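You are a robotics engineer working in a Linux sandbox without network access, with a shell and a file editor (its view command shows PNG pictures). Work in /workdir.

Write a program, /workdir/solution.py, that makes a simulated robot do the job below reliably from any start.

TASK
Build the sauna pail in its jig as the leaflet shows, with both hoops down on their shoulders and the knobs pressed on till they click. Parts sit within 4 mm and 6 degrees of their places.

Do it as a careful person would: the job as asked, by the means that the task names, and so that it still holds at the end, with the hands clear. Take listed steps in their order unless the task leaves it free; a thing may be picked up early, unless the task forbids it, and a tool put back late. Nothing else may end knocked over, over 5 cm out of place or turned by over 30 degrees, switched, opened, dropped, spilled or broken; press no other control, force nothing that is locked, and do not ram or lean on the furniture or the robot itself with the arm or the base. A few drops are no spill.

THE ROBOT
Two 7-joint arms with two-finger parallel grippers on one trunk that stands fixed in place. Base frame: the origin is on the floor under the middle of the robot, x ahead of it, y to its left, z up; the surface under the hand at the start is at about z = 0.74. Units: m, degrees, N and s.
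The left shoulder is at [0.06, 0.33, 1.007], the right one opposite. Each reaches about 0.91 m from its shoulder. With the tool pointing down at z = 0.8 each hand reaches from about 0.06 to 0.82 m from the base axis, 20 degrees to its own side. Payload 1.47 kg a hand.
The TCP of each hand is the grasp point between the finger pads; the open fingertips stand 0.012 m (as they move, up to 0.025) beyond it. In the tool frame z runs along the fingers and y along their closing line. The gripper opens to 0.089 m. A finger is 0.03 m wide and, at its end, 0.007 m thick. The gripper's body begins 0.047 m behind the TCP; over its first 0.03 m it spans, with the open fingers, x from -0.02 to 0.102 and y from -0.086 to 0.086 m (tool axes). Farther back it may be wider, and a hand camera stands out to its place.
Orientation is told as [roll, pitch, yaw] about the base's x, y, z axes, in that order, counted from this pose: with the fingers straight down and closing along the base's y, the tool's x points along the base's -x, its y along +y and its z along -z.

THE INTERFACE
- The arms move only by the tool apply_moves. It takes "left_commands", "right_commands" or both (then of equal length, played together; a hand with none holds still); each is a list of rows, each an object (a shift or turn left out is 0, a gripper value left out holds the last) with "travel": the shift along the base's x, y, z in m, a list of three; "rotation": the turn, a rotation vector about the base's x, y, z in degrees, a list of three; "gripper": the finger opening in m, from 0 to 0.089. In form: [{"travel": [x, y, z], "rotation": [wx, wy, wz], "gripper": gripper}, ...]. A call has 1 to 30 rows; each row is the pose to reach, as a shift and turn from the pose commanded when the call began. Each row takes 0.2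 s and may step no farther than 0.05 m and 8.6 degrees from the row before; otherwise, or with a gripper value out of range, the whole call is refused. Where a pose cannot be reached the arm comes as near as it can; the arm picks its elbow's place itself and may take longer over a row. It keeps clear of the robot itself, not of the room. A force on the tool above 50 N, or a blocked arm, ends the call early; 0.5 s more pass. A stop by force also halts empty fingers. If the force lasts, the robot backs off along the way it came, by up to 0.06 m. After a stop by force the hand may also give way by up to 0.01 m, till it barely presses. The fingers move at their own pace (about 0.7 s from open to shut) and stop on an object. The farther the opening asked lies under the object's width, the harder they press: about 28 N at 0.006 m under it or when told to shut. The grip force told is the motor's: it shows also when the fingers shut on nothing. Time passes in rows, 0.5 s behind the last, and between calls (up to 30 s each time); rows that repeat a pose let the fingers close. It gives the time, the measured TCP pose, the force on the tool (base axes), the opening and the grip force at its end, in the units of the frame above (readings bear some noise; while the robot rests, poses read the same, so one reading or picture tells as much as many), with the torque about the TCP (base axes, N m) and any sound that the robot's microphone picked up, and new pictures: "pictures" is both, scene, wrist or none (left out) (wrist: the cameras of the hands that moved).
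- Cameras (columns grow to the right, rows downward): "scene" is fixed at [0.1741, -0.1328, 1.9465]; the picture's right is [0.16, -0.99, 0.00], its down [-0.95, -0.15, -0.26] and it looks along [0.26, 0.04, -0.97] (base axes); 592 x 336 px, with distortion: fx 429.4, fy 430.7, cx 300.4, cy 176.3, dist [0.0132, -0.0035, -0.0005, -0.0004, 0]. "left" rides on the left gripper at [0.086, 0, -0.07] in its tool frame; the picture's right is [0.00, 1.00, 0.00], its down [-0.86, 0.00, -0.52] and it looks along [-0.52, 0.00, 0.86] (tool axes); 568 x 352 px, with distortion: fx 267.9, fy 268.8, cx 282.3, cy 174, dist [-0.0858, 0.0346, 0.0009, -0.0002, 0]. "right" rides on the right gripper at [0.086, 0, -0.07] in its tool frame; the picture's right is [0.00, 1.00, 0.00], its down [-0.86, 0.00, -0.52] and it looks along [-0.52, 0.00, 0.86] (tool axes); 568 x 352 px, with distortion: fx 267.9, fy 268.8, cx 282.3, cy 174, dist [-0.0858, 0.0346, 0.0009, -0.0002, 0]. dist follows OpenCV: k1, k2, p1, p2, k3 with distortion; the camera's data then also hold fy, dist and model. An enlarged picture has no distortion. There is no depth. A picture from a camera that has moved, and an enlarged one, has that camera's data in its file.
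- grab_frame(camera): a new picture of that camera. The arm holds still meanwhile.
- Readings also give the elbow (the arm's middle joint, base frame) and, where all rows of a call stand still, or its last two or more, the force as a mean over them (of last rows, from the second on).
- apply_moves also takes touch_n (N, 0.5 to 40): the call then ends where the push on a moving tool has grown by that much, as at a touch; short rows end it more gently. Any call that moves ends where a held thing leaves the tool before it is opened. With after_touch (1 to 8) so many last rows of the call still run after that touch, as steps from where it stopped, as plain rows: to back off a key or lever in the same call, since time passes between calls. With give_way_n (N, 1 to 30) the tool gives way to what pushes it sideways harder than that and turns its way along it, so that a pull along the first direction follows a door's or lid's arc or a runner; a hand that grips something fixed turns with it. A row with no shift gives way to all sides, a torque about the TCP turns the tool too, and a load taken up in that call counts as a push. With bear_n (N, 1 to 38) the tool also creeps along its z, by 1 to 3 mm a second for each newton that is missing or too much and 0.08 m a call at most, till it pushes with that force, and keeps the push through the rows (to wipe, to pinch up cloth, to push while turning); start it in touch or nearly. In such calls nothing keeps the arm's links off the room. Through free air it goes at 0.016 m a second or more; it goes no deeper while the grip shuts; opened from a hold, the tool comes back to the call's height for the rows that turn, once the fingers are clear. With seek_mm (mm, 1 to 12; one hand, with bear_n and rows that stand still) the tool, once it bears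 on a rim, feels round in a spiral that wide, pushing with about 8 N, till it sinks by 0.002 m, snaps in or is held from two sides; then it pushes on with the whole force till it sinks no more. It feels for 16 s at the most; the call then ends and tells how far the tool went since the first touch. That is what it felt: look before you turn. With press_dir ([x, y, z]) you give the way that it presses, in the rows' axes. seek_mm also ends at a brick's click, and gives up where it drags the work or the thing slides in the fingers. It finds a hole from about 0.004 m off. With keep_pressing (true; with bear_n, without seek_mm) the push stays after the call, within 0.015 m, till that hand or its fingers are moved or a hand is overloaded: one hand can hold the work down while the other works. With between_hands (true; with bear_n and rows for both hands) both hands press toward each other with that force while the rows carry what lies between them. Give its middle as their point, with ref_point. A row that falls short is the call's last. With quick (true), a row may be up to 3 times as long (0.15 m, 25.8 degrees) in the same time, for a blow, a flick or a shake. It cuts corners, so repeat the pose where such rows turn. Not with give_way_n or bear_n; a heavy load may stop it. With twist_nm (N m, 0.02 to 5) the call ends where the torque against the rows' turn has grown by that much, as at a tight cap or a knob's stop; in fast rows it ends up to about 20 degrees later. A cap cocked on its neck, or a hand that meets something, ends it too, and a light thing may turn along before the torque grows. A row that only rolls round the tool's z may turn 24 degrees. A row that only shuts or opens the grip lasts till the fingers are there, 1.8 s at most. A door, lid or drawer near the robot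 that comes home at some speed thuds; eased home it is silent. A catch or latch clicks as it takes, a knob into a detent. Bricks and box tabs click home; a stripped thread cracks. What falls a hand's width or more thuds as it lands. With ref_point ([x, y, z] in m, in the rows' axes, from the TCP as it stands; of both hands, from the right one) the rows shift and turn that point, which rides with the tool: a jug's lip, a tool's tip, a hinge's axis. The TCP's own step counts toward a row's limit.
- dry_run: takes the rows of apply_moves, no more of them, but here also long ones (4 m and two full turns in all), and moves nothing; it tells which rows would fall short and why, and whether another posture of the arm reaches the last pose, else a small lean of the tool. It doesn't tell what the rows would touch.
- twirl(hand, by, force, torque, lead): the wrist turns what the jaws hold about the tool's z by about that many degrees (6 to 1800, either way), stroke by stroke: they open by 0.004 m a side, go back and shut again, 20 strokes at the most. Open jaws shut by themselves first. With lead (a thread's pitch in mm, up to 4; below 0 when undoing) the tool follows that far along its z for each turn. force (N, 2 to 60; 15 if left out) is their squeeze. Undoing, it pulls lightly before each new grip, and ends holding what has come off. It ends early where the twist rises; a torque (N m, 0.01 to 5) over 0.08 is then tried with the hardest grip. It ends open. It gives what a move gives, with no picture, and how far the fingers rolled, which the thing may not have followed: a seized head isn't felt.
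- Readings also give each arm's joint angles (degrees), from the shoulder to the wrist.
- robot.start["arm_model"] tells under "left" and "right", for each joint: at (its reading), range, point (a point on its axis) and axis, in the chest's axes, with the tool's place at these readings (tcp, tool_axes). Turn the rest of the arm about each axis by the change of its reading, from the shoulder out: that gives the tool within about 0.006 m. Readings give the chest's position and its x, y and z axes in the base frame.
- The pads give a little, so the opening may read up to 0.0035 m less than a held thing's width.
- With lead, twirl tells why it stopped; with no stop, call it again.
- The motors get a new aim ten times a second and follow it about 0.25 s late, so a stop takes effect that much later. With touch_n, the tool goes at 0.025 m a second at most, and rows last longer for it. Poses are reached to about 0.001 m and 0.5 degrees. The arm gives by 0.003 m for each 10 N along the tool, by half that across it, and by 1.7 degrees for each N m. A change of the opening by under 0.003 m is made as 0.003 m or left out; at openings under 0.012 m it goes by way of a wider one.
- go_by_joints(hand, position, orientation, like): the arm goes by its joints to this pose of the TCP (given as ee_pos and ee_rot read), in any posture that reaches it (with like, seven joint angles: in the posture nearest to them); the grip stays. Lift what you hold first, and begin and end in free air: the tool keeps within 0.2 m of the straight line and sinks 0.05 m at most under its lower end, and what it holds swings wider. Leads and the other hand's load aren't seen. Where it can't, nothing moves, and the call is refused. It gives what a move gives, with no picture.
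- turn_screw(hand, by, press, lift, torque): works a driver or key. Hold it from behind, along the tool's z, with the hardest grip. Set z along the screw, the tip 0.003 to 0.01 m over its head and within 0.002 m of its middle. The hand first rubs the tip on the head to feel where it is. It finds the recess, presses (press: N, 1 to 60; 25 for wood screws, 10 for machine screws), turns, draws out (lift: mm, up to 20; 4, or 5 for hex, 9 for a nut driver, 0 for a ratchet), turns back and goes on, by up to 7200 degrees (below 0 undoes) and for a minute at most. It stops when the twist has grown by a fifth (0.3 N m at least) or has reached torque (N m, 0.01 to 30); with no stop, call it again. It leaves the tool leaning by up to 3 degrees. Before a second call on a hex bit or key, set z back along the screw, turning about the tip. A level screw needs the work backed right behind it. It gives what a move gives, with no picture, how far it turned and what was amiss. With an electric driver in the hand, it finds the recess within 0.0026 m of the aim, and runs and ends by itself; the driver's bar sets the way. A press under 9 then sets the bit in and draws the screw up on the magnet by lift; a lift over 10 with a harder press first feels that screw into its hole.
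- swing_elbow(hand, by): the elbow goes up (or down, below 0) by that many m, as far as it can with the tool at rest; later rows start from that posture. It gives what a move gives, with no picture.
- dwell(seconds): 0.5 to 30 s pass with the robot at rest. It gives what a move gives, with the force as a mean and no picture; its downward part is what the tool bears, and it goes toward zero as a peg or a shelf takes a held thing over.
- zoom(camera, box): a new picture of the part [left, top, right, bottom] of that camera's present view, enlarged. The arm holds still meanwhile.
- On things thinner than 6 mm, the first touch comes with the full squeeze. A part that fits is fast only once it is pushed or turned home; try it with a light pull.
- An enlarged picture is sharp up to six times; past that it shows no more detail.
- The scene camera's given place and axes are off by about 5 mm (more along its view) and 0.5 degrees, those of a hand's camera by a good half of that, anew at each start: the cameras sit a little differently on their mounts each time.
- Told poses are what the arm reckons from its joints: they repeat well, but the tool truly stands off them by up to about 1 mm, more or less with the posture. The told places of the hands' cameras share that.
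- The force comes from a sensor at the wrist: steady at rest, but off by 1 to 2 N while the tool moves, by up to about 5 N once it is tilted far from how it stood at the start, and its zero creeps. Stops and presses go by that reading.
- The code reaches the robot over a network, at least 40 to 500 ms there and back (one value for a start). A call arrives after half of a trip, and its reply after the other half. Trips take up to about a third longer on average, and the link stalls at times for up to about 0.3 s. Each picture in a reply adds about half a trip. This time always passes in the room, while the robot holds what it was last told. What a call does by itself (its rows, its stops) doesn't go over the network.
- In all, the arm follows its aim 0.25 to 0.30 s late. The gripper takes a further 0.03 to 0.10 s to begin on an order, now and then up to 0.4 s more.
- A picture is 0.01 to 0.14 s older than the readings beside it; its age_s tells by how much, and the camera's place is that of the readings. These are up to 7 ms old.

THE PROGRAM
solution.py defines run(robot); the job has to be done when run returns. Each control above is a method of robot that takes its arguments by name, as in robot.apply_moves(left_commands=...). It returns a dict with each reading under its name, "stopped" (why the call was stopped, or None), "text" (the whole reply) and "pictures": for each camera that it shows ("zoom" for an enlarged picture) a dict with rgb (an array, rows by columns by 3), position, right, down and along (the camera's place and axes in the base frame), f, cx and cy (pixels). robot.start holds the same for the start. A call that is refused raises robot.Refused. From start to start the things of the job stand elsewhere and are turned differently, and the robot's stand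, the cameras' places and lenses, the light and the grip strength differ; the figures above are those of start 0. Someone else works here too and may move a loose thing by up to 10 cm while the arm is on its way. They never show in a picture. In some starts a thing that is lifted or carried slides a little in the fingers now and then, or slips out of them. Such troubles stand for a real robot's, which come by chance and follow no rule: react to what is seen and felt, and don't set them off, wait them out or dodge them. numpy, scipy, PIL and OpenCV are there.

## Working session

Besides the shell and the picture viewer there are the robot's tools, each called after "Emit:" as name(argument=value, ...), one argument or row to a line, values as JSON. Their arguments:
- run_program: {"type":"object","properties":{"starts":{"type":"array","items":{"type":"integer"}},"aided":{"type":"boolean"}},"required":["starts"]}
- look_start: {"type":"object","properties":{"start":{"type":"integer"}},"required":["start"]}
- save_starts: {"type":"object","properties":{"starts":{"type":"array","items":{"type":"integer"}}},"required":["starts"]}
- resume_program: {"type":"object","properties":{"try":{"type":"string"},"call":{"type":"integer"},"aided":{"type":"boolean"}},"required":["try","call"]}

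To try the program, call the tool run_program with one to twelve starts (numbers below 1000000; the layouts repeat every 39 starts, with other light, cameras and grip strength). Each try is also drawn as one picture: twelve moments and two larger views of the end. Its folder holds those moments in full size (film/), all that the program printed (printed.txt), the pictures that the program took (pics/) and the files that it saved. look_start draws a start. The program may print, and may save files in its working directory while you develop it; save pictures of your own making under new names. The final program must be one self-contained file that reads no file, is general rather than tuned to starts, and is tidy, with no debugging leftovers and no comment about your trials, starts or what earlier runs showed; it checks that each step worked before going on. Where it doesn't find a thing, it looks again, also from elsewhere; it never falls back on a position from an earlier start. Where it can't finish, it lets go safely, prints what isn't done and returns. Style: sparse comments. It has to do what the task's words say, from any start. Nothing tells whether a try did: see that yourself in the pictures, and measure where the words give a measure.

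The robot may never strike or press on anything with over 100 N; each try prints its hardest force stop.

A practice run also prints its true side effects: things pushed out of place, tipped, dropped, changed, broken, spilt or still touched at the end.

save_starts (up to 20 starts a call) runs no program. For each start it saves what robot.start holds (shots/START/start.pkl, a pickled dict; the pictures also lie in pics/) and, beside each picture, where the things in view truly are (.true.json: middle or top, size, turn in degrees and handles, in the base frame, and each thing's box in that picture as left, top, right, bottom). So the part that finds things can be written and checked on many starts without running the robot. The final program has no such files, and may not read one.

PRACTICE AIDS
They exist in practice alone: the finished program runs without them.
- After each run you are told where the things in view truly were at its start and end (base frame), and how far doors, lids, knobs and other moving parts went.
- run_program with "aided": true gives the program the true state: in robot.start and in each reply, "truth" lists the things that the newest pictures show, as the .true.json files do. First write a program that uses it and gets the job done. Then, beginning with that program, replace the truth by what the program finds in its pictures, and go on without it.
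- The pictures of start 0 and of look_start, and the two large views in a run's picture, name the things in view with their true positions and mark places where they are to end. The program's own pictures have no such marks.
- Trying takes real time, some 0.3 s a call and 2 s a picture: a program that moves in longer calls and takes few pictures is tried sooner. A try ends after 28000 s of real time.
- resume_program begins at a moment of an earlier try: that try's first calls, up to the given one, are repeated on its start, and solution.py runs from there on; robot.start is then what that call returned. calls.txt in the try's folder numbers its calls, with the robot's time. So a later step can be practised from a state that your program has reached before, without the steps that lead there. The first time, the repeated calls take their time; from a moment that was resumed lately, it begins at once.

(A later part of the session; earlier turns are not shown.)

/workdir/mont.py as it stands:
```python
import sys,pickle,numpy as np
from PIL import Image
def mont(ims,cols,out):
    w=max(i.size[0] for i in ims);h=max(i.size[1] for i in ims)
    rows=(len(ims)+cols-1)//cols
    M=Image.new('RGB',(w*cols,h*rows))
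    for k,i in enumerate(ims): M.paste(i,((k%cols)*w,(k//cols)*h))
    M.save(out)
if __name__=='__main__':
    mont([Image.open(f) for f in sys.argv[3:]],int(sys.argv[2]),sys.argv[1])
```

```bash
cd /workdir && sed -n 55,125p src/e_scene.py; cat src/f_rig.py src/h_look.py src/i_job.py dev.py
```

```text
    @property
    def things(self):
        return self.fixtures + self.built + self.loose

    @property
    def jig(self):
        return self.fixtures[0].T

    @property
    def table(self):
        return self.jig[2, 3]

    def stage(self, views):
        return [view.stage(self.things) for view in views]

    def find_jig(self, views):
        """A pale disc in a brown ring."""
        points = grid((0.1, 0.95), (-0.6, 0.6), TABLE + 0.029, 0.004)
        r = np.hypot(*np.mgrid[-25:26, -25:26]) * 4
        disc, ring = (np.float32(mask / mask.sum()) for mask in (r < 64, (r > 73) & (r < 98)))
        score = np.minimum(cv2.filter2D(top_view(views, points, PALE), -1, disc),
                           cv2.filter2D(top_view(views, points, BROWN), -1, ring))
        if score.max() < 0.45:
            return False
        self.fixtures = [Thing(kind, pose([*points.reshape(-1, 3)[score.argmax(), :2], TABLE])) for kind in JIG]
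        self.fit_jig(views, (12, 8, 5), (), 0)
        return True

    def fit_jig(self, views, reaches, cameras, yaw=3):
        fitted = [thing for thing in self.fixtures if thing.kind in ('base', 'rim', 'rack')]
        quality = refine(fitted, self.stage(views), (10, 10, 0, 0, 0, yaw), reaches, self.jig, cameras, 100)
        self.fixtures[2].T = self.jig
        return quality

    def find_racks(self, views):
        """Long brown blocks near the jig."""
        step, self.fixtures = 0.004, [thing for thing in self.fixtures if thing.kind != 'rack']
        x, y = self.jig[:2, 3]
        points = grid((x - 0.36, x + 0.36), (y - 0.5, y + 0.5), self.table + 0.02, step)
        brown = (top_view(views, points, BROWN) - top_view(views, points, FELT))
        brown *= np.linalg.norm(points[..., :2] - (x, y), axis=-1) > 0.108
        cells = np.stack(np.mgrid[-42:43, -42:43], -1) * step
        yaws = np.arange(-90, 90, 2.0)
        masks = [(np.abs(cells @ rz(yaw)[:2, :2]) < SOLIDS['rack'].corners.max(0)[:2]).all(-1) for yaw in yaws]
        scores = np.array([cv2.filter2D(brown, -1, np.float32(mask / mask.sum()), borderType=0) for mask in masks])
        scores *= np.minimum(1, self.inset(points) / 0.03).clip(0)
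        for _ in range(2):
            k, i, j = np.unravel_index(scores.argmax(), scores.shape)
            T = pose([*points[i, j, :2], self.table], rz(yaws[k]))
            if scores[k, i, j] > 0.25:
                racks = [Thing('rack', T @ pose([slide, 0, 0])) for slide in (0, -0.008, 0.008)]
                fits = [refine([rack], self.stage(views), (6, 6, 0, 0, 0, 3), (6, 3, 2)) for rack in racks]
                self.fixtures.append(racks[np.argmax(fits)])
            scores[:, (np.abs(put(inv(T), points)[..., :2]) < (0.3, 0.06)).all(-1)] = 0

    def find_heading(self, views):
        """The base's corners give the jig's heading up to a stave's width; the racks along it tell which one holds."""
        base = self.fixtures[0]
        rough = [heading(thing.T[:, 0]) for thing in self.fixtures if thing.kind == 'rack'] or [0.0]
        turned = [Thing('base', pose(base.T[:3, 3], rz(np.mean(rough) + yaw))) for yaw in np.arange(-12, 13, 4.0)]
        fits = [refine([thing], self.stage(views), (0.5, 0.5, 0, 0, 0, 3), (2, 1.5), thing.T) for thing in turned]
        yaw = np.mean(rough) + wrap(heading(turned[np.argmax(fits)].T[:, 0]) - np.mean(rough), PITCH)
        self.fixtures[:3] = [Thing(kind, pose(base.T[:3, 3], rz(yaw))) for kind in JIG]

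    def find_table(self, views):
        points = grid((0.0, 1.3), (-1.2, 1.2), self.table, 0.008)
        felt = ndimage.binary_opening(top_view(views, points, FELT) > 0.62, iterations=2)
        labels, _ = ndimage.label(felt)
        abreast = np.abs(put(inv(self.jig), points)[..., 0]) < 0.1
        sizes = np.bincount(labels[abreast & felt])
        spots = put(inv(self.jig), points[np.isin(labels, np.flatnonzero(sizes > 0.1 * sizes.max()))])


# ---------------------------------------------------------------- robot

class Rig:
    """The robot's controls, in terms of 4x4 tool poses."""

    def __init__(self, robot):
        self.robot, self.now = robot, robot.start
        self.arm = {hand: Arm(robot.start, hand) for hand in HANDS}
        self.cameras = {name: Camera(name) for name in HANDS}

    def tool(self, hand):
        R = Rotation.from_euler('xyz', self.now[hand + '_ee_rot'], degrees=True).as_matrix()
        return pose(self.now[hand + '_ee_pos'], R @ DOWN)

    def joints(self, hand):
        return np.array(self.now[hand + '_joint angles'])

    def opening(self, hand):
        return self.now[hand + '_grip_width']

    def force(self, hand):
        return np.array(self.now.get(hand + '_mean force') or self.now[hand + '_ft_force'])

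    def rest(self, seconds=0.5):
        self.now = self.robot.dwell(seconds=seconds)

    def play(self, hand, poses, grip=None, **options):
        """One call of rows through these poses; tells why it stopped early, if it did."""
        start = self.tool(hand)
        rows = [{'travel': (T[:3, 3] - start[:3, 3]).tolist(), 'rotation': rotvec(T[:3, :3] @ start[:3, :3].T).tolist()}
                for T in poses]
        if grip is not None:
            rows[0]['gripper'] = float(np.clip(grip, 0, 0.089))
        self.now = self.robot.apply_moves(**{hand + '_commands': rows}, **options)
        return self.now['stopped']

    def move(self, hand, *corners, step=0.03, **options):
        """Straight from corner to corner, with a pause at each so that none is cut."""
        poses, last = [], self.tool(hand)
        for T in corners:
            if gap(last, T)[0] > 0.002 or T is corners[-1]:
                poses += polyline([last, T], step, 7.0)[1:] + [T] * (T is not corners[-1] and step > 0.01)
                last = T
        for first in range(0, len(poses), 30):
            stopped = self.play(hand, poses[first:first + 30], **options)
            if stopped:
                return stopped

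    def go(self, hand, *corners, **options):
        stopped = self.move(hand, *corners, **options)
        if stopped or gap(self.tool(hand), corners[-1])[0] > 0.006:
            raise Mishap(stopped or 'the arm fell short')

    def arrive(self, hand, T, **options):
        """Goes to a pose and corrects what is left over."""
        for _ in range(3):
            distance, angle = gap(self.tool(hand), T)
            if distance > 0.25 * MM or angle > 0.2:
                self.go(hand, T, T.copy(), **options)

    def grip(self, hand, opening):
        self.play(hand, [self.tool(hand)], grip=opening)

    def swing(self, hand, T, q):
        angles = Rotation.from_matrix(T[:3, :3] @ DOWN).as_euler('xyz', degrees=True)
        try:
            self.now = self.robot.go_by_joints(hand=hand, position=T[:3, 3].tolist(), orientation=angles.tolist(),
                                               like=np.asarray(q).tolist())
        except self.robot.Refused as refusal:
            return str(refusal)
        return self.now['stopped']

    def view(self, name, picture):
        return View(picture, self.cameras[name], self.tool(name), self.opening(name))

    def picture(self, name, points=None, most=6.0):
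        """A new view; with points, enlarged to what they span."""
        camera = self.cameras[name]
        if points is not None:
            uv = camera.raw_pixels(self.tool(name), points)
            low, high = np.maximum(uv.min(0) - 8, 0), np.minimum(uv.max(0) + 8, camera.size)
            half = camera.size / 2 * max(((high - low) / camera.size).max(), 1 / most)
            if half[0] < 0.42 * camera.size[0]:
                middle = np.clip((low + high) / 2, half, camera.size - half)
                box = np.r_[middle - half, middle + half].round().astype(int).tolist()
                return self.view(name, self.robot.zoom(camera=name, box=box)['pictures']['zoom'])
        return self.view(name, self.robot.grab_frame(camera=name)['pictures'][name])


def polyline(corners, step, degrees):
    poses = [corners[0]]
    for A, B in zip(corners, corners[1:]):
        distance, angle = gap(A, B)
        n = int(np.ceil(max(distance / step, angle / degrees, 1e-6)))
        poses += [blend(A, B, (i + 1) / n) for i in range(n)]
    return poses


def aimed(eye, target, roll):
    """The tool pose that puts its camera at the eye, looking at the target."""
    along = unit(np.asarray(target) - eye)
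    right = unit(np.cross(UP, along + [1e-4, 0, 0]))
    right = unit(right - along * (right @ along))
    return pose(eye, np.array([right, np.cross(along, right), along]).T @ rz(roll)) @ inv(MOUNT)


# ---------------------------------------------------------------- getting about and looking round

# Eye and target of the left camera, from the jig; the right one takes their mirror images.
SURVEY = (((-0.30, 0.10, 0.38), (-0.05, 0.12)), ((-0.26, 0.45, 0.38), (-0.03, 0.38)), ((-0.08, 0.66, 0.38), (0, 0.36)),
          ((0.18, 0.48, 0.40), (0, 0.33)), ((-0.03, 0.30, 0.44), (0, 0.30)), ((0.19, 0.14, 0.40), (0, 0.14)),
          ((0.02, 0.00, 0.40), (0.12, 0.15)), ((-0.14, -0.06, 0.38), (-0.06, 0.20)))
SIDE = {'left': 1, 'right': -1}


class Looker:
    """Moves the arms through the free air above the table and keeps the scene up to date."""

    def __init__(self, robot):
        self.rig, self.scene = Rig(robot), Scene()
        self.parked, self.views = set(), []
        self.held = None

    def rise(self, hand):
        """Takes the hand from wherever it is up to the free air."""
        rig = self.rig
        tool = rig.tool(hand)
        drop = tool[2, 3] - put(tool, self.outline(hand))[:, 2].min()
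        if tool[2, 3] - drop < CEILING - 0.01:
            lane = next(Planner(rig.arm, self.scene).lanes(hand, [tool], rig.joints(hand), drop), None)
            rig.move(hand, *(lane[0][1:] if lane else [pose([*tool[:2, 3], CEILING + drop], tool[:3, :3])]))

    def outline(self, hand):
        """The corners of the gripper and of what it holds, in the tool's frame."""
        corners = gripper(self.rig.opening(hand)).corners
        return np.r_[corners, put(self.held.T, self.held.solid.corners)] if self.held else corners

    def travel(self, hand, T, q, detours=3):
        for other in HANDS:
            if other != hand and other not in self.parked:
                self.park(other)
        self.rise(hand)
        self.swing(hand, T, q, detours)

    def swing(self, hand, T, q, detours=3):
        """By the joints to a pose in the free air, by way of higher ones where the hand would dip."""
        rig, arm = self.rig, self.rig.arm[hand]
        self.parked.discard(hand)
        postures = np.linspace(rig.joints(hand), q, 21)
        path = arm.forward(postures)[0]
        dips = CEILING - (path[:, 2, :3] @ self.outline(hand).T).min(1) - path[:, 2, 3]
        i = 3 + dips[3:-3].argmax()
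        if dips[i] > 0.035 and detours:
            drop = path[i][2, 3] - CEILING + dips[i] + 0.02
            for corners, posture in Planner(rig.arm, self.scene).lanes(hand, [path[i]], postures[i], drop):
                self.swing(hand, corners[-1], posture, detours - 1)
                return self.swing(hand, T, q, detours - 1)
        stopped = rig.swing(hand, T, q)
        if stopped:
            raise Mishap(stopped)

    def park(self, hand):
        T = pose([0.25, 0.6 * SIDE[hand], 1.15], rz(-40 * SIDE[hand]) @ DOWN)
        self.rise(hand)
        self.swing(hand, T, self.rig.arm[hand].postures(T)[0][0])
        self.parked.add(hand)

    def look(self, hand, eye, target):
        """Brings the hand's camera near the eye point, aimed at the target; tells whether it got there."""
        arm = self.rig.arm[hand]
        inward = unit((arm.point[0] - eye) * [1, 1, 0])
        ways = itertools.product((0, 0.04, 0.08, 0.12, 0.16, -0.04, -0.08, -0.12), (0, 20, -20, 45, -45, 80, -80, 120, -120, 180))
        tools = np.array([aimed(eye + pull * inward, target, roll)
                          for pull, roll in sorted(ways, key=lambda way: 1500 * abs(way[0]) + abs(way[1]))])
        for T, q, ok in zip(tools, *arm.postures(tools)):
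            corners = put(T, gripper(0.089).corners)
            apart = np.linalg.norm((corners - arm.point[0])[:, :2], axis=1).min()
            if ok and arm.slack(q) > 10 and corners[:, 2].min() > CEILING - 0.009 and apart > 0.14:
                try:
                    self.travel(hand, T, q)
                except Mishap:
                    continue
                self.rig.rest()
                return True
        return False

    def find_jig(self):
        views = []
        for hand, eye, target in (('left', (0.33, 0, 1.25), (0.5, -0.07)), ('left', (0.5, 0.12, 1.22), (0.5, -0.07)),
                                  ('left', (0.4, 0.3, 1.25), (0.5, 0.25)), ('right', (0.4, -0.3, 1.25), (0.5, -0.3)),
                                  ('right', (0.55, -0.1, 1.2), (0.65, 0))):
            if self.look(hand, np.array(eye), (*target, TABLE)):
                views.append(self.rig.picture(hand))
            if len(views) > 1 and self.scene.find_jig(views):
                return
        raise GiveUp('the jig was not found')

    def survey(self, turned=0):
        """Pictures from all round, for the racks and the loose parts. The first one also sets the cameras right."""
        rig, scene = self.rig, self.scene
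        first, centre = scene.outline is None, scene.jig[:3, 3]
        ring = centre + np.r_[circle(105, 0), circle(105, 32)] * MM
        self.views, close = [], []
        for hand in sorted(HANDS, key=lambda hand: hand in self.parked):
            mirror = np.array([1, SIDE[hand], 1])
            if rig.opening(hand) < 0.08:
                self.rise(hand)
                rig.grip(hand, 0.089)
            for k, (eye, target) in enumerate(SURVEY):
                target = np.array([*target, 0])
                if self.look(hand, centre + mirror * (target + rz(turned) @ (eye - target)), centre + mirror * target):
                    self.views.append(rig.picture(hand))
                    if first and k in (0, 5):
                        close.append(rig.picture(hand, ring))
            for angle in (-130, -40, 50, 140) if first else ():
                if self.look(hand, centre + mirror * (rz(angle) @ [0.13, 0, 0.365]), centre + 0.03 * UP):
                    close.append(rig.picture(hand, ring))
        scene.loose, cameras = [], list(rig.cameras.values())
        if first:
            scene.fit_jig(close, (6, 4, 3), cameras, 0)
            scene.find_table(self.views)
        scene.find_racks(self.views)
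        if first:
            scene.find_heading(close)
            scene.fit_jig(close + self.views, (3, 2, 1.5), cameras)
            for rack in scene.fixtures[3:]:
                refine([rack], scene.stage(self.views), (3, 3, 0, 0, 0, 2), (2, 1.5))
            scene.fit_jig(close + self.views, (1.5, 1), cameras)
        scene.find_leaflet(self.views)
        scene.find_parts(self.views)

    def glance(self, hand):
        """A wide picture; a mishap if it shows that things have moved."""
        self.rig.rest()
        view = self.rig.picture(hand)
        change = self.scene.changed(view)
        if change:
            raise Mishap(change)
        return view


# ---------------------------------------------------------------- handling parts

class Builder(Looker):

    def slot(self, k):
        return self.scene.jig @ pose(R=rz(90 + k * PITCH)) @ pose(np.array([APOTHEM, 0, GROOVE_FLOOR]) * MM)

    def pick(self, thing, visit):
        """Takes the part as planned; tells False if a close look shows that the plan no longer fits."""
        rig, scene, hand, grasp = self.rig, self.scene, visit.hand, visit.grasp
        (tool, back, top, gate), q = visit.empty
        self.travel(hand, gate, q)
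        views = [self.glance(hand)]
        rig.go(hand, top, back, grip=grasp.opening + 0.02)
        views.append(self.glance(hand))
        planned = thing.T
        scene.loose.remove(thing)
        scene.stage(views)
        quality = scene.settle(thing, views, (3, 2, 1))
        scene.loose.append(thing)
        print('pick', thing.kind, hand, round(quality, 2), (thing.middle - put(planned, thing.solid.middle)).round(4), gap(planned, thing.T))  # DEV
        tool = thing.T @ inv(planned) @ tool
        rig.arrive(hand, tool @ pose(-STAND_OFF * UP), grip=grasp.opening)
        rig.go(hand, tool, step=0.012)
        rig.arrive(hand, tool)
        rig.grip(hand, 0)
        print('  grip', rig.opening(hand), rig.force(hand), gap(rig.tool(hand), tool))  # DEV
        if abs(rig.opening(hand) - grasp.width) > 0.004:
            raise Mishap('the fingers missed the part')
        scene.loose.remove(thing)
        self.held = Thing(thing.kind, inv(grasp.T))
        corners = visit.loaded[0]
        rig.go(hand, shifted(tool, 0.03 * UP), step=0.006)
        rig.go(hand, *corners[2:])
        return True

    def inspect(self, hand, targets, frame):
        """Measures how the part sits in the fingers, and by how much the targets seem shifted from here."""
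        rig, scene, held = self.rig, self.scene, self.held
        rig.rest()
        part = Thing(held.kind, rig.tool(hand) @ held.T)
        corners = put(part.T, part.solid.corners)
        view = rig.picture(hand, np.r_[corners, put(frame, circle(45, 20) * MM)])
        part.T = view.tool @ held.T
        view.stage(scene.things + [part])
        quality = refine([part], [view], (2, 0.5, 1, 0.7, 3, 1), (3, 2, 1, 0.6), view.tool @ pose(0.013 * UP), most=200)
        copies = [Thing(thing.kind, thing.T) for thing in targets]
        view.stage([thing for thing in scene.things if thing not in targets] + copies + [part])
        seen = refine(copies, [view], (1.5, 1.5, 0, 0, 0, 0.1), (2, 1, 0.6), frame, most=300)
        shift = copies[0].T @ inv(targets[0].T)
        d = inv(view.tool) @ part.T @ inv(held.T)  # DEV
        print('  held', round(quality, 2), ((inv(view.tool) @ part.T)[:3, 3] - held.T[:3, 3]).round(4) / MM, rotvec(d[:3, :3]).round(1), 'target', round(seen, 2), ((inv(frame) @ shift @ frame)[:3, 3] / MM).round(2))  # DEV
        self.note('inspect', view)  # DEV
        held.T = inv(view.tool) @ part.T
        return shift

    def insert(self, visit, targets, rim, outward):
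        """Stands the held stave in a groove or slot whose edges are `rim` above its floor."""
        rig, hand, goal = self.rig, visit.hand, visit.spot

        def tool_for(x, z):
            return goal @ pose([x, 0, z]) @ inv(self.held.T)

        corners, q = visit.loaded
        self.travel(hand, corners[-1], q)
        hover = 0.135 if self.held.kind == 'short' and outward else rim + 0.012
        hover = min(hover, corners[2][2, 3] - visit.tool[2, 3])
        rig.go(hand, corners[2], tool_for(outward, hover))
        goal = self.inspect(hand, targets, goal) @ goal
        rig.arrive(hand, tool_for(outward, hover))
        stopped = rig.move(hand, tool_for(outward, rim + 0.004), step=0.005, touch_n=4)
        print('  down', stopped, rig.force(hand))  # DEV
        for x in np.array([0, 0.7, -0.7, 1.4, -1.4]) * MM:
            rig.arrive(hand, tool_for(x, rim + 0.003), step=0.002)
            stopped = rig.move(hand, tool_for(x, -0.003), step=0.0013, touch_n=4)
            at = inv(goal) @ rig.tool(hand) @ self.held.T
            print('  seat', stopped, (at[:3, 3] / MM).round(1), rig.force(hand))  # DEV
            if at[2, 3] < 0.004:
                break
        else:
            raise Mishap('the stave would not go in')
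        return self.release(visit, goal)

    def release(self, visit, T):
        rig, hand = self.rig, visit.hand
        thing, self.held = Thing(self.held.kind, T), None
        rig.grip(hand, visit.grasp.width + 0.008)
        rig.go(hand, rig.tool(hand) @ pose(-STAND_OFF * UP), step=0.01)
        return thing

    def fit_stave(self, kind, k):
        scene = self.scene
        for _ in range(6):
            self.mark()  # DEV
            choice = Planner(self.rig.arm, scene).choose([t for t in scene.loose if t.kind == kind], [self.slot(k)])
            if not choice:
                raise GiveUp(f'no way to bring a {kind} stave to the jig')
            stops, thing, pick, place = choice
            print('slot', k, 'stops', stops, pick.hand, thing.middle.round(3), round(tilt(thing.T)), round(180 - tilt(pick.tool)), round(pick.cost, 1), round(place.cost, 1))  # DEV
            if not self.pick(thing, pick):
                continue
            if stops:
                rack = min((t for t in scene.fixtures if t.kind == 'rack'), key=lambda t: np.linalg.norm(t.middle - place.spot[:3, 3]))
                thing = self.insert(place, [rack], 0.0166, 0)
                thing.quality = 0.4
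                scene.loose.append(thing)
            else:
                thing = self.insert(place, scene.fixtures[:2], 0.0216, 0.005)
                scene.built.append(thing)
            self.rig.rest()
            view = self.rig.picture(place.hand).stage(scene.things)
            before = thing.T
            quality = refine([thing], [view], (0.5, 1.5, 0.3, 1.5, 2, 1), (3, 2, 1), thing.T)
            print('  placed', round(quality, 2), ((inv(before) @ thing.T)[:3, 3] / MM).round(1), rotvec((inv(before) @ thing.T)[:3, :3]).round(1))  # DEV
            self.note('placed', view)  # DEV
            self.rig.go(place.hand, *place.empty[0][2:])
            if not stops:
                return

    def build(self):
        if not self.scene.fixtures:
            for hand in HANDS:
                self.rise(hand)
            self.park('left')
            self.find_jig()
            self.survey()
        print('missing', self.scene.missing())  # DEV
        for kind, k in [('tall', 0), ('tall', 7)] + [('short', k) for k in (13, 8, 12, 9, 11, 10, 1, 6, 2, 5, 3, 4)]:
            if not any(gap(t.T, self.slot(k))[0] < 0.01 for t in self.scene.built):
                self.fit_stave(kind, k)


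def run(robot):
    Builder(robot).build()


import pickle,traceback,time
np.set_printoptions(suppress=True,legacy='1.25')
def _draw(view,k=1.5):
    im=cv2.resize(view.rgb,None,fx=k,fy=k,interpolation=cv2.INTER_CUBIC)
    for t in view.staged:
        i,o=visible_edges(t,view,500)
        if len(i)==0: continue
        uv=(view.project(put(t.T,t.solid.edge[i]))+0.5)*k-0.5
        for p,q in zip(uv,o): cv2.circle(im,(int(p[0]*16),int(p[1]*16)),13,(0,255,0) if q else (0,120,255),-1,cv2.LINE_AA,4)
    return im
_N=[0];_LOG=[];_CALLS=[0]
def _note(self,tag,view):
    _N[0]+=1;cv2.imwrite(f'n{_N[0]:03d}_{tag}.jpg',_draw(view)[...,::-1])
Looker.note=_note
def _state(b):
    S=b.scene;f=lambda ts:[(t.kind,t.T,t.quality,t.cover) for t in ts]
    return dict(fixtures=f(S.fixtures),built=f(S.built),loose=f(S.loose),outline=S.outline,parked=set(b.parked),held=b.held and f([b.held]),
                cams={h:dict(c.__dict__,mounts=list(c.mounts[:40]),swatches=list(c.swatches)) for h,c in b.rig.cameras.items()})
class _Spy:
    def __init__(s,r): s.r=r;s.start=r.start;s.Refused=r.Refused;s.n=0;s.texts=[]
    def __getattr__(s,k):
        def f(**a):
            s.n+=1;o=getattr(s.r,k)(**a);s.texts.append((s.n,k,{x:y for x,y in a.items()},o['text']));return o
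        return f
RESUME=None
def _restore(b,st):
    def f(ts):
        out=[]
        for k,T,q,c in ts: t=Thing(k,T);t.quality,t.cover=q,c;out.append(t)
        return out
    S=b.scene;S.fixtures,S.built,S.loose,S.outline=f(st['fixtures']),f(st['built']),f(st['loose']),st['outline']
    b.parked=set(st['parked']);b.held=f(st['held'])[0] if st['held'] else None
    for h,c in b.rig.cameras.items(): c.__dict__.update(st['cams'][h])
    b.__dict__.update(st.get('extra',{}))
def run(robot):
    spy=_Spy(robot)
    if RESUME:
        D=pickle.load(open(f'/workdir/runs/{RESUME[0]}/marks.pkl','rb'));spy.start={**D['start'],**robot.start};spy.n=RESUME[1]
    b=Builder(spy);rig=b.rig;ov=rig.view;marks={}
    if RESUME: _restore(b,D['marks'][RESUME[1]])
    def view(name,picture):
        _LOG.append(dict(cam=name,pic=picture,n=spy.n,st={k:v for k,v in rig.now.items() if k not in('pictures','truth','text')},tag='',state=_state(b) if b.scene.outline is not None else None))
        return ov(name,picture)
    def mark(what=''):
        marks[spy.n]=_state(b);print(f'@{spy.n}',what,end=' ')
    rig.view=view;b.mark=mark
    try: MAIN(b)
    except Exception:
        print(traceback.format_exc()[-500:]);print(spy.texts[-1][3][:500])
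    print('clock',rig.now['clock'],'cpu',round(time.process_time()))
    pickle.dump(_LOG,open('log.pkl','wb'));pickle.dump(dict(start={k:v for k,v in spy.start.items() if k!='pictures'},marks=marks,texts=spy.texts),open('marks.pkl','wb'))
def MAIN(b): b.build()
```

```bash
cd /workdir && cat src/g_plan.py; cat geo.py t8.py t9.py t7.py
```

```text
# ---------------------------------------------------------------- planning

CEILING = TABLE + 0.26      # above this, nothing on the table is in the way
STAND_OFF = 0.05


class Grasp:
    """A tool pose in a part's frame. Only a final grasp will do for fitting the part."""

    def __init__(self, tip, direction, closing, width, cost=0.0, final=False):
        self.width, self.cost, self.final = width * MM, cost, final
        self.opening = self.width + 0.014
        R = np.array([np.cross(closing, direction), closing, direction]).T
        self.T = pose(np.array(tip) * MM - fingertip(self.width) * R[:, 2], R)


def stave_grasps(kind):
    lean, centre, width = ry(-LEAN), (2.6, 0, 113.5), 11.6
    if kind == 'tall':
        lean, centre, width = np.eye(3), (PEG_X, 0, 162), 9.0
    for side, angle in itertools.product((1, -1), (0, 5, -5, 10, -10, 20, -20, 32, -32, 45, -45, 60, -60, 80, -80)):
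        direction = lean @ rx(angle) @ -UP
        tip = centre + 11.5 * direction - [0, 9 * np.sin(np.radians(angle)), 0]
        yield Grasp(tip, direction, side * lean[:, 0], width, abs(angle) / 25, abs(angle) < 40)
    for z, inner, outer, width in ((72, -2.0, 12.3, 35.6), (106, -3.0, 8.5, 33.9), (42, -1.2, 13.7, 36.2)):
        for side, way, angle in itertools.product((1, -1), (1, -1), (42, 54, 70, 90, 115)):
            direction = ry(-LEAN) @ rx(way * angle) @ -UP
            tip = [(inner + outer) / 2, 0, z] + 3 * direction
            yield Grasp(tip, direction, side * ry(-LEAN)[:, 0], outer - inner, 2.5 + (z != 72))
        for side, way, angle in itertools.product((1, -1), (1, -1), (15, 30, 42, 54, 70, 90, 110, 130)):
            direction = ry(way * angle) @ -UP
            corner = 15.5 * abs(direction[2])
            x = inner + 1.6 + corner if way > 0 else outer + 0.7 - corner
            x = x if angle > 20 else outer - 2
            slide = (outer - 2 - x) / np.tan(np.radians(way * angle)) if 20 < angle else 0
            if angle > 20 or z > 100:
                yield Grasp((x, 0, z - slide), direction, (0, side, 0), width, 2 + (z != 72))


def part_grasps(kind):
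    if kind in STAVES:
        return list(stave_grasps(kind))
    if kind in HOOPS:
        return [Grasp((HOOP_RADIUS[kind] - 0.7, 0, 7), -UP, (side, 0, 0), 3.6, 0, True) for side in (1, -1)]
    if kind == 'bar':
        return [Grasp((x, 0, 2.5 + 15.5 * abs(np.sin(np.radians(angle)))), ry(angle) @ -UP, (0, 1, 0), 22,
                      abs(x) / 30 + abs(angle) / 10, angle == 0) for x in (0, 25, -25) for angle in (0, 25, -25)]
    return [Grasp((0, 0, 3 + 12 * abs(np.sin(np.radians(angle)))), ry(angle) @ -UP, (0, 1, 0), 22, abs(angle) / 10, angle == 0)
            for angle in (0, 25, -25)]


GRASPS = {kind: part_grasps(kind) for kind in KIT}


def alike(kind, T):
    """The poses in which a part looks the same."""
    return [T @ pose(R=rz(yaw)) for yaw in range(0, 360, {'short': 360, 'tall': 360, 'bar': 180}.get(kind, 20))]


class Obstacles:
    """Points on the things around, each with the gap that should be kept from it and the overlap that it bears."""

    def __init__(self, scene, things):
        self.table, rows = scene.table, [np.zeros((0, 5))]
        for thing in things:
            if thing in scene.built:
                want, give = 0.002, 0.002 if thing.kind == 'short' else 0.0012
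            elif thing.kind == 'leaflet':
                want, give = 0.02, -0.002
            elif thing.kind in STAVES and tilt(thing.T) < 60:
                want, give = 0.009, -0.001
            else:
                want, give = 0.003, 0.0
            points = thing.skin()
            rows.append(np.c_[points, np.tile([want, give], (len(points), 1))])
        rows = np.concatenate(rows)
        self.rows = rows[np.argsort(rows[:, 2])]

    def room(self, solid, poses):
        """One where the solid is well clear in all these poses, zero or less where it touches."""
        room = 1.0
        for T in poses:
            corners = put(T, solid.corners)
            low, high = corners.min(0) - 0.015, corners.max(0) + 0.015
            rows = self.rows[np.searchsorted(self.rows[:, 2], low[2]):]
            rows = rows[(rows[:, 0] > low[0]) & (rows[:, 0] < high[0]) & (rows[:, 1] > low[1]) & (rows[:, 1] < high[1])]
            if len(rows):
                room = min(room, ((solid.distance(put(inv(T), rows[:, :3])) + rows[:, 4]) / rows[:, 3]).min())
        return room

    def clear_of_arm(self, arm, q):
        _, joints, _ = arm.forward(q)
        points = np.r_[spread(joints[0, 3], joints[0, 4], 0.03), spread(joints[0, 4], joints[0, 6], 0.03)]
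        rows = self.rows[np.searchsorted(self.rows[:, 2], points[:, 2].min() - 0.075):, :3]
        return points[:, 2].min() > self.table + 0.09 and not (len(rows) and cKDTree(points).query(rows)[0].min() < 0.075)


def lowest(T, solid):
    return put(T, solid.corners)[:, 2].min()


def roomiest(lanes, measure, enough=1.0):
    best = 0.0, None
    for lane in lanes:
        room = min(measure(lane[0]), enough)
        best = (room, lane) if room > best[0] else best
        if room > 0.9 * enough:
            break
    return best


class Visit:
    """A hand at a part: the ways from there to free air, with and without the part, and the postures at their ends."""

    def __init__(self, hand, grasp, spot, q, cost):
        self.hand, self.grasp, self.spot, self.q, self.cost = hand, grasp, spot, q, cost
        self.tool = spot @ grasp.T
        self.empty = self.loaded = None
        self.checked = False


class Planner:
    """Finds grasps and stops on the way for the scene as it is now."""

    def __init__(self, arms, scene):
        self.arms, self.scene = arms, scene
        self.visited, self.obstacles = {}, {}

    def around(self, thing, loose_only=False):
        if (thing, loose_only) not in self.obstacles:
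            others = [t for t in self.scene.things if t is not thing and not (loose_only and t not in self.scene.loose)]
            self.obstacles[thing, loose_only] = Obstacles(self.scene, others)
        return self.obstacles[thing, loose_only]

    def apart(self, hand, T):
        """By how much the gripper keeps clear of both arms' columns."""
        corners = put(T, gripper(0.05).corners)
        return min(np.linalg.norm((corners - arm.point[0])[:, :2], axis=1).min() - (0.125 if name == hand else 0.19)
                   for name, arm in self.arms.items())

    def lanes(self, hand, corners, q, drop):
        """Ways on from these tool poses, up and toward the shoulder, until what hangs by `drop` clears the ceiling."""
        arm, T = self.arms[hand], corners[-1]
        wrist = T[:3, 3] - 0.247 * T[:3, 2] - arm.point[0]
        rise, radius = max(CEILING + drop - T[2, 3], 0), np.linalg.norm(wrist[:2])
        straight = np.clip(np.sqrt(max(0.708 ** 2 - radius ** 2, 0)) - wrist[2], 0, rise)
        end = np.clip(radius, 0.3, np.sqrt(max(0.67 ** 2 - (wrist[2] + rise) ** 2, 0.09)))
        for swerve in np.radians((0, 22, -22, 42, -42) if end < radius - 0.02 else (0,)):
            if end > radius * abs(np.sin(swerve)):
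                pull = np.sqrt(end ** 2 - (radius * np.sin(swerve)) ** 2) - radius * np.cos(swerve)
                aside = pull * rz(np.degrees(swerve)) @ unit(wrist * [1, 1, 0])
                way = corners + [shifted(T, straight * UP), shifted(T, aside + rise * UP)]
                postures, ok = arm.inverse(np.array(way), q)
                if ok.all() and arm.slack(postures).min() > 7 and min(self.apart(hand, T) for T in way) > -0.005:
                    yield way, postures[-1]

    def visits(self, hand, thing, spot, grasps):
        """For each grasp that the hand can take on the part at this spot, its visits."""
        key = hand, thing, spot.tobytes()
        known = self.visited.setdefault(key, {})
        new = [grasp for grasp in grasps if grasp not in known]
        known.update({grasp: [] for grasp in new})
        options = [(grasp, T) for grasp in new for T in alike(thing.kind, spot)
                   if (T @ grasp.T)[2, 2] < -0.42 and lowest(T @ grasp.T, gripper(grasp.width)) > self.scene.table - 0.001]
        if options:
            arm, obstacles = self.arms[hand], self.around(thing)
            tools = np.array([T @ grasp.T for grasp, T in options])
            for (grasp, T), tool, q, ok in zip(options, tools, *arm.postures(tools)):
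                if ok and arm.slack(q) > 9 and abs(q[5]) > 12 and self.apart(hand, tool) > 0:
                    room = min(obstacles.room(gripper(opening), [tool]) for opening in (grasp.opening, grasp.width))
                    if room > 0:
                        strain = max(0, 45 - q[3]) / 15 + max(0, 20 - arm.slack(q)) / 10 + 2 * (1 + tool[2, 2])
                        strain += max(0, 1 - self.apart(hand, tool) / 0.05)
                        known[grasp].append(Visit(hand, grasp, T, q, 6 * (1 - room) ** 2 + strain))
        return {grasp: known[grasp] for grasp in grasps if known[grasp]}

    def passable(self, visit, thing):
        """Works out a visit's lanes, and what their narrowness adds to its cost."""
        if not visit.checked:
            visit.checked = True
            tool, grasp, obstacles = visit.tool, visit.grasp, self.around(thing)
            loose, held = self.around(thing, loose_only=True), inv(grasp.T)
            touching = max(0, 0.4 - loose.room(thing.solid, [visit.spot]))

            def empty_room(corners):
                return obstacles.room(gripper(grasp.opening), polyline(corners, 0.012, 9))

            def loaded_room(corners):
                rising, leaving = polyline(corners[:3], 0.012, 9)[1:], polyline(corners[2:], 0.012, 9)[1:]
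                return min(obstacles.room(gripper(grasp.width), rising + leaving),
                           obstacles.room(thing.solid, [T @ held for T in leaving]),
                           loose.room(thing.solid, [T @ held for T in rising]) + touching)

            hang = tool[2, 3] - lowest(tool, gripper(grasp.opening))
            lanes = self.lanes(visit.hand, [tool, tool @ pose(-STAND_OFF * UP)], visit.q, hang)
            room, visit.empty = roomiest(lanes, empty_room)
            if room > 0 and obstacles.clear_of_arm(self.arms[visit.hand], visit.q):
                hang = max(hang, tool[2, 3] - lowest(visit.spot, thing.solid))
                lanes = self.lanes(visit.hand, [tool, shifted(tool, 0.03 * UP)], visit.q, hang)
                room, visit.loaded = roomiest(lanes, loaded_room, room)
            visit.cost += 3 * (1 - room) ** 2 if visit.loaded else np.inf
        return visit.cost < np.inf

    def transfer(self, thing, start, spot, final):
        """The best way to carry a part from one pose to another in one grasp: cost, pick and place."""
        options = []
        for hand in HANDS:
            picks = self.visits(hand, thing, start, [g for g in GRASPS[thing.kind] if g.final or not final])
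            for grasp, places in self.visits(hand, thing, spot, list(picks)).items():
                options += [(grasp.cost + a.cost + b.cost, a, b) for a in picks[grasp] for b in places]
        best = None
        for cost, a, b in sorted(options, key=lambda option: option[0]):
            if cost == np.inf or best and cost > best[0] - 0.3:
                break
            if self.passable(b, thing) and self.passable(a, thing):
                cost = a.grasp.cost + a.cost + b.cost
                best = (cost, a, b) if not best or cost < best[0] else best
        return best

    def slots(self, thing):
        """Free slots in the racks, for a stave to stand in."""
        spots = [rack.T @ pose([x * MM, 0, RACK_FLOOR * MM], rz(yaw)) @ pose([-0.0085, 0, 0])
                 for rack in self.scene.fixtures if rack.kind == 'rack' and thing.kind in STAVES
                 for x in RACK_SLOTS for yaw in (0, 180)]
        return [T for T in spots if self.around(thing, loose_only=True).room(thing.solid, [T]) >= 1]

    def clearings(self, thing):
        """Free places on the table, for a part to lie in; first those that both hands reach well."""
        scene, spots = self.scene, []
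        points = put(scene.jig, grid((-0.2, 0.25), (-0.62, 0.63), 0.0, 0.02).reshape(-1, 3))
        free = cKDTree(self.around(thing).rows[:, :2]).query(points[:, :2], distance_upper_bound=0.2)[0]
        free = np.minimum(free, scene.inset(points) + 0.015) * (np.linalg.norm(points - scene.jig[:3, 3], axis=1) > 0.12)
        reach = np.array([np.linalg.norm((points - arm.point[0])[:, :2], axis=1) for arm in self.arms.values()])
        worth = np.minimum(free, thing.solid.radius + 0.04) - 0.2 * np.maximum(reach.max(0) - 0.58, 0)
        worth[(free < 0.035) | (reach.min(0) < 0.27)] = -1
        turns = [ry(-88.4), ry(93.5), ry(90) @ rz(102.9), ry(90) @ rz(-102.9)] if thing.kind in STAVES else [np.eye(3)]
        while worth.max() > -1 and len(spots) < 100:
            point = points[worth.argmax()]
            worth[np.linalg.norm(points - point, axis=1) < 0.07] = -1
            for R, yaw in itertools.product(turns, range(0, {'bar': 180, 'short': 360, 'tall': 360}.get(thing.kind, 1), 45)):
                T = pose(point - rz(yaw) @ R @ thing.solid.middle, rz(yaw) @ R)
                T[2, 3] += scene.table - lowest(T, thing.solid)
                if scene.inset(put(T, thing.solid.corners)).min() > 0.01 and self.around(thing).room(thing.solid, [T]) >= 1:
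                    spots.append(T)
        return spots

    def route(self, thing, start, goals, stops):
        """The first transfer of a way to one of the goals with this many stops; with no goals, to any stop."""
        if stops == 0:
            ways = [self.transfer(thing, start, goal, True) for goal in goals]
            return min(filter(None, ways), key=lambda way: way[0], default=None)
        upright = thing.kind in STAVES and stops == 1
        best, tried = None, 0
        for spot in self.slots(thing) if upright else self.clearings(thing):
            way = self.transfer(thing, start, spot, False)
            if way and (not best or way[0] < best[0]):
                rest = self.route(thing, spot, goals, stops - 1) if goals else (0,)
                if rest and (not best or way[0] + rest[0] < best[0]):
                    best = (way[0] + rest[0], *way[1:])
            tried += bool(best)
            if tried > 12 and not upright:
                break
        return best

    def choose(self, things, goals):
        """Of these parts the one that is easiest to bring nearer to a goal, with its pick and place."""
        options = []
        if things and goals:
            finals = [grasp for grasp in GRASPS[things[0].kind] if grasp.final]
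            goals = [goal for goal in goals if any(
                self.passable(visit, thing) for hand in HANDS for thing in things[:2]
                for visits in self.visits(hand, thing, goal, finals).values() for visit in visits)]
            if not goals:
                return None
        for stops in range(0 if goals else 1, 3):
            for thing in things:
                way = self.route(thing, thing.T, goals, stops)
                if way:
                    options.append((way[0] + 5 * stops + 10 * max(0, 0.3 - thing.quality), stops, thing, *way[1:]))
                if stops and options and min(option[0] for option in options) < 5 * stops + 5:
                    break
            if options and min(option[0] for option in options) < 5 * stops + 9:
                break
        return min(options, key=lambda option: option[0])[1:] if options else None
import glob,pickle,json,time,sys,os
for f in sorted(glob.glob('/workdir/src/*.py')): exec(compile(open(f).read(),f,'exec'))
from PIL import Image
from mont import mont
def draw(view,things,k=2,box=None):
    im=cv2.resize(view.rgb,None,fx=k,fy=k,interpolation=cv2.INTER_CUBIC)
    if view.label is None: view.stage(things)
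    for t in things:
        i,o=visible_edges(t,view,1500)
        if len(i)==0: continue
        uv=(view.project(put(t.T,t.solid.edge[i]))+0.5)*k-0.5
        for p,q in zip(uv,o): cv2.circle(im,(int(p[0]*16),int(p[1]*16)),int(5*k+3),(0,255,0) if q else (0,120,255),-1,cv2.LINE_AA,4)
    return Image.fromarray(im)
def tool(l,h): return pose(l['st'][h+'_ee_pos'],Rotation.from_euler('xyz',l['st'][h+'_ee_rot'],degrees=True).as_matrix()@DOWN)
def load(f,tags=None):
    L=[l for l in pickle.load(open(f,'rb')) if l['cam']!='scene' and (tags is None or l['tag'] in tags)]
    C={h:Camera(h) for h in HANDS}
    V=[]
    for l in L:
        v=View(l['pic'],C[l['cam']],tool(l,l['cam']),l['st'][l['cam']+'_grip_width']);v.tag=l['tag'];V.append(v)
    return L,V,C
def truth(s):
    T={}
    for c in ('scene','left','right'):
        for t in json.load(open(f'/workdir/shots/{s%39}/pics/000_{c}.true.json'))['things']: T[(t['name'],tuple(t['centre']))]=t
    return list(T.values())
KIND={'short pale stave':'short','tall brown stave':'tall','wide copper hoop':'wide','narrow copper hoop':'narrow','pail handle bar':'bar','handle knob':'knob'}
def tthing(t):
    k=KIND[t['name']];S=SOLIDS[k]
    return Thing(k,pose([*t['centre'][:2],0.74],rz(t['yaw']))@pose([-S.middle[0],0,0]))
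def restore(l):
    st=l['state'];S=Scene();C={h:Camera(h) for h in HANDS}
    def f(ts):
        out=[]
        for k,T,q,c in ts: t=Thing(k,T);t.quality,t.cover=q,c;out.append(t)
        return out
    S.fixtures,S.built,S.loose,S.outline=f(st['fixtures']),f(st['built']),f(st['loose']),st['outline']
    for h,c in C.items(): c.__dict__.update(st['cams'][h]);c.mounts=list(c.mounts);c.swatches=list(c.swatches)
    v=View(l['pic'],C[l['cam']],tool(l,l['cam']),l['st'][l['cam']+'_grip_width'])
    return S,v,(f(st['held'])[0] if st['held'] else None)
def log(r): return pickle.load(open(glob.glob(f'/workdir/runs/{r}*/log.pkl')[0],'rb'))
exec(open('geo.py').read())
def scene_of(s):
    fx,lo,out,off=pickle.load(open(f'/tmp/scene{s}.pkl','rb'));S=Scene();S.outline=out
    S.fixtures=[Thing(k,T) for k,T in fx];S.loose=[Thing(k,T) for k,T in lo]
    for t in S.loose: t.quality=0.4
    return S
st=pickle.load(open('shots/3/start.pkl','rb'));arms={h:Arm(st,h) for h in HANDS}
def slot(S,k): return S.jig@pose(R=rz(90+k*PITCH))@pose([APOTHEM*MM,0,GROOVE_FLOOR*MM])
def sim(s):
    S=scene_of(s);print('start',s,S.jig[:2,3].round(2))
    steps=[('tall',0),('tall',7)]+[('short',k) for k in (13,8,12,9,11,10,1,6,2,5,3,4)]
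    steps=[(k,slot(S,i)) for k,i in steps]+[(k,S.jig@pose([0,0,0.129])) for k in HOOPS]+[('bar',S.jig@pose([0,0,0.185],rz(90)))]+[('knob',S.jig@pose([0,y,0.199])) for y in (0.0694,-0.0694)]
    out=[]
    for kind,goal in steps:
        for n in range(9):
            t0=time.time();P=Planner(arms,S)
            block=[t for t in S.loose if np.linalg.norm((t.skin()-S.jig[:3,3])[:,:2],axis=1).min()<0.092]
            r=P.choose(block,[]) if block else P.choose([t for t in S.loose if t.kind==kind],[goal])
            if not r: out.append(f'{kind} FAIL {time.time()-t0:.0f}s');break
            stops,t,a,b=r
            out.append(f'{kind[0]}{"B" if block else ""}{stops}{a.hand[0]}/t{tilt(t.T):.0f}/g{180-tilt(a.tool):.0f}/{a.cost:.0f},{b.cost:.0f}/{time.time()-t0:.0f}s')
            t.T=b.spot
            if stops==0:
                S.loose.remove(t);S.built.append(t)
                if kind in HOOPS: t.T=S.jig@pose([0,0,(10+SHOULDER[kind])*MM])
                break
    print(' '.join(out))
if __name__=='__main__':
    for s in sys.argv[1:]: sim(int(s))
exec(open('t8.py').read().split("if __name__")[0])
def why(S,t,spot,final=False,most=40):
    P=Planner(arms,S);n=0
    for h in HANDS:
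        for g in GRASPS[t.kind]:
            if final and not g.final: continue
            for T in alike(t.kind,spot)[::4]:
                tool=T@g.T
                if tool[2,2]>-0.42: continue
                q,ok=arms[h].postures(tool);q=q[0]
                if not ok[0] and not final: continue
                low=lowest(tool,gripper(g.width))-S.table
                rooms={o.kind+str(i):round(min(Obstacles(S,[o]).room(gripper(w),[tool]) for w in (g.opening,g.width)),2) for i,o in enumerate(S.things) if o is not t}
                v=Visit(h,g,T,q,0);p=P.passable(v,t)
                n+=1
                if n<most: print(h,'tilt',round(180-tilt(tool)),'w',round(g.width/MM),ok[0],q[[3,5,6]].round(),'low',round(low/MM,1),{k:float(v) for k,v in rooms.items() if v<1},p,bool(v.empty),bool(v.loaded))
if __name__=='__main__':
    S=scene_of(4)
    for t,k in zip([t for t in S.loose if t.kind=='tall'],(0,7)): S.loose.remove(t);t.T=slot(S,k);S.built.append(t)
    why(S,[t for t in S.loose if t.kind=='short'][0],slot(S,13),True)
    S=scene_of(1);t=[t for t in S.loose if t.kind=='short' and tilt(t.T)>20][0];S.loose=[t];print(t.T.round(3),lowest(t.T,t.solid));why(S,t,t.T,most=12)
    for s in (5,12):
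        S=scene_of(s);S.loose=[t for t in S.loose if t.kind=='knob']
        for t in S.loose: print(t.T[:3,3].round(3),tilt(t.T));why(S,t,t.T,True,most=4)
exec(open('t5.py').read().split("if __name__")[0])
out={}
for s in map(int,sys.argv[2:]):
    S,V,C=detect(glob.glob(f'runs/009_start{s}/log.pkl')[0],s)
    sv=S.stage([v for v in V if v.tag=='survey'])
    pickle.dump((S.fixtures and [(t.kind,t.T) for t in S.fixtures],[(t.kind,t.T) for t in S.loose],S.outline,{h:c.offset for h,c in C.items()}),open(f'/tmp/scene{s}.pkl','wb'))
    for v in sv:
        f=tints(cv2.GaussianBlur(v.rgb.astype(np.float32),(0,0),0.6))-v.camera.felt
        for i,t in enumerate(v.staged):
            if t.kind=='knob' and abs(t.T[2,3]-S.table)>0.004: continue
            m=cv2.erode(np.uint8((v.label==i)&~v.blind),np.ones((3,3)))>0
            k=t.kind+('_lying' if t.kind in STAVES and tilt(t.T)>20 else '')
            x=f[m];out.setdefault(k,[]).append(x[np.random.permutation(len(x))[:60]])
        x,y=v.rays((0,0),v.size);ray=np.stack(np.broadcast_arrays(x,y,1.0),-1)@v.T[:3,:3].T
        g=v.T[:3,3]+ray*((S.table-v.T[2,3])/np.minimum(ray[...,2:],-1e-3))
        m=cv2.erode(np.uint8((v.label<0)&~v.blind&(S.inset(g)>0.03)&(g[...,0]<S.jig[0,3]+0.2)),np.ones((7,7)))>0
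        x=f[m];out.setdefault('felt',[]).append(x[np.random.permutation(len(x))[:400]])
pickle.dump({k:np.concatenate(v) for k,v in out.items()},open(f'/tmp/feat{sys.argv[1]}.pkl','wb'))
```

View /workdir/start0/pics/000_scene.png

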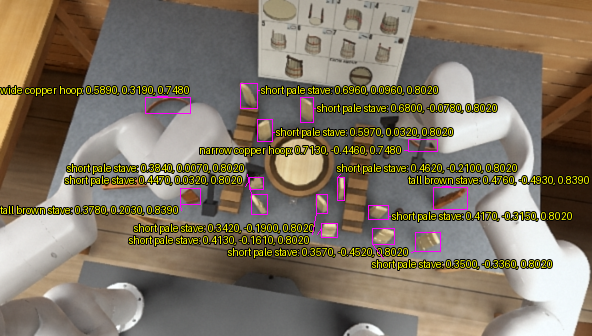

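```bash
cd /workdir && ls runs runs/012_start3 | head -90; tail -30 runs/012_start3/printed.txt; tail -5 runs/012_start3/calls.txt; ls v | head -50
```

```text
runs:
002_start1
004_start3
005_start3
006_start3
007_start3
008_start1
008_start16
008_start27
008_start5
009_start1
009_start12
009_start13
009_start16
009_start25
009_start27
009_start32
009_start33
009_start4
009_start5
010_start3
011_start3
011_start6
012_start3

runs/012_start3:
calls.txt
film
film.png
log.pkl
marks.pkl
n001_inspect.jpg
n002_placed.jpg
n003_inspect.jpg
n004_placed.jpg
n005_inspect.jpg
n006_placed.jpg
n007_inspect.jpg
n008_placed.jpg
n009_inspect.jpg
n010_placed.jpg
n011_inspect.jpg
n012_placed.jpg
n013_inspect.jpg
n014_placed.jpg
n015_inspect.jpg
n016_placed.jpg
n017_inspect.jpg
n018_placed.jpg
n019_inspect.jpg
n020_placed.jpg
n021_inspect.jpg
n022_placed.jpg
n023_inspect.jpg
n024_placed.jpg
n025_inspect.jpg
n026_placed.jpg
pics
printed.txt
solution.py
  held 0.58 [0.6 0.  0. ] [-0.   0.6  0.2] target 0.54 [-0.32  0.83 -0.  ]
  down None [ 0.6  0.7 -0.4]
  seat stopped in row 22 (left hand): the force on the tool changed by as much as was asked; the commanded pose now lies on the row's line, as far along as the tool got [-1.  -0.2  0.2] [0.5 0.7 0.2]
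  placed 0.48 [-0.9  0.2 -0.1] [-0.2  0.5  0.1]
@487  slot 3 stops 0 left [0.231 0.236 0.802] 0 20 0.7 0.1
pick short left 0.61 [0.001  0.0003 0.    ] (0.0010590827211282034, 0.7473156720639175)
  grip 0.0111 [ 0.6   0.62 -0.03] (0.00024387424001523497, 0.2614440222603109)
  held 0.53 [-0.4  0.2  0.6] [-0.1 -0.3  0.4] target 0.43 [-0.96  1.16 -0.  ]
  down None [0.3 0.6 0.1]
  seat stopped in row 22 (left hand): the force on the tool changed by as much as was asked; the commanded pose now lies on the row's line, as far along as the tool got [-0.4  0.1 -0.6] [-0.1  0.7  0.6]
  placed 0.54 [-0.2  0.3 -0. ] [-0.5  0.2  0.2]
@520  slot 4 stops 0 left [0.241 0.364 0.802] 0 10 1.4 1.8
n.py", line 1714, in MAIN
    def MAIN(b): b.build()
                 ~~~~~~~^^
  File "solution.py", line 1656, in build
    self.fit_stave(kind, k)
    ~~~~~~~~~~~~~~^^^^^^^^^
  File "solution.py", line 1626, in fit_stave
    if not self.pick(thing, pick):
           ~~~~~~~~~^^^^^^^^^^^^^
  File "solution.py", line 1539, in pick
    views = [self.glance(hand)]
             ~~~~~~~~~~~^^^^^^
  File "solution.py", line 1523, in glance
    raise Mishap(change)
<run_path>.Mishap: a floor is gone

taken
clock 827.7 cpu 36
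519 822.3 s grab_frame
520 824.3 s apply_moves
521 826.6 s go_by_joints
522 827.7 s dwell
523 827.8 s grab_frame
a.png
b.png
m0.png
m1.png
m2.png
m3.png
```

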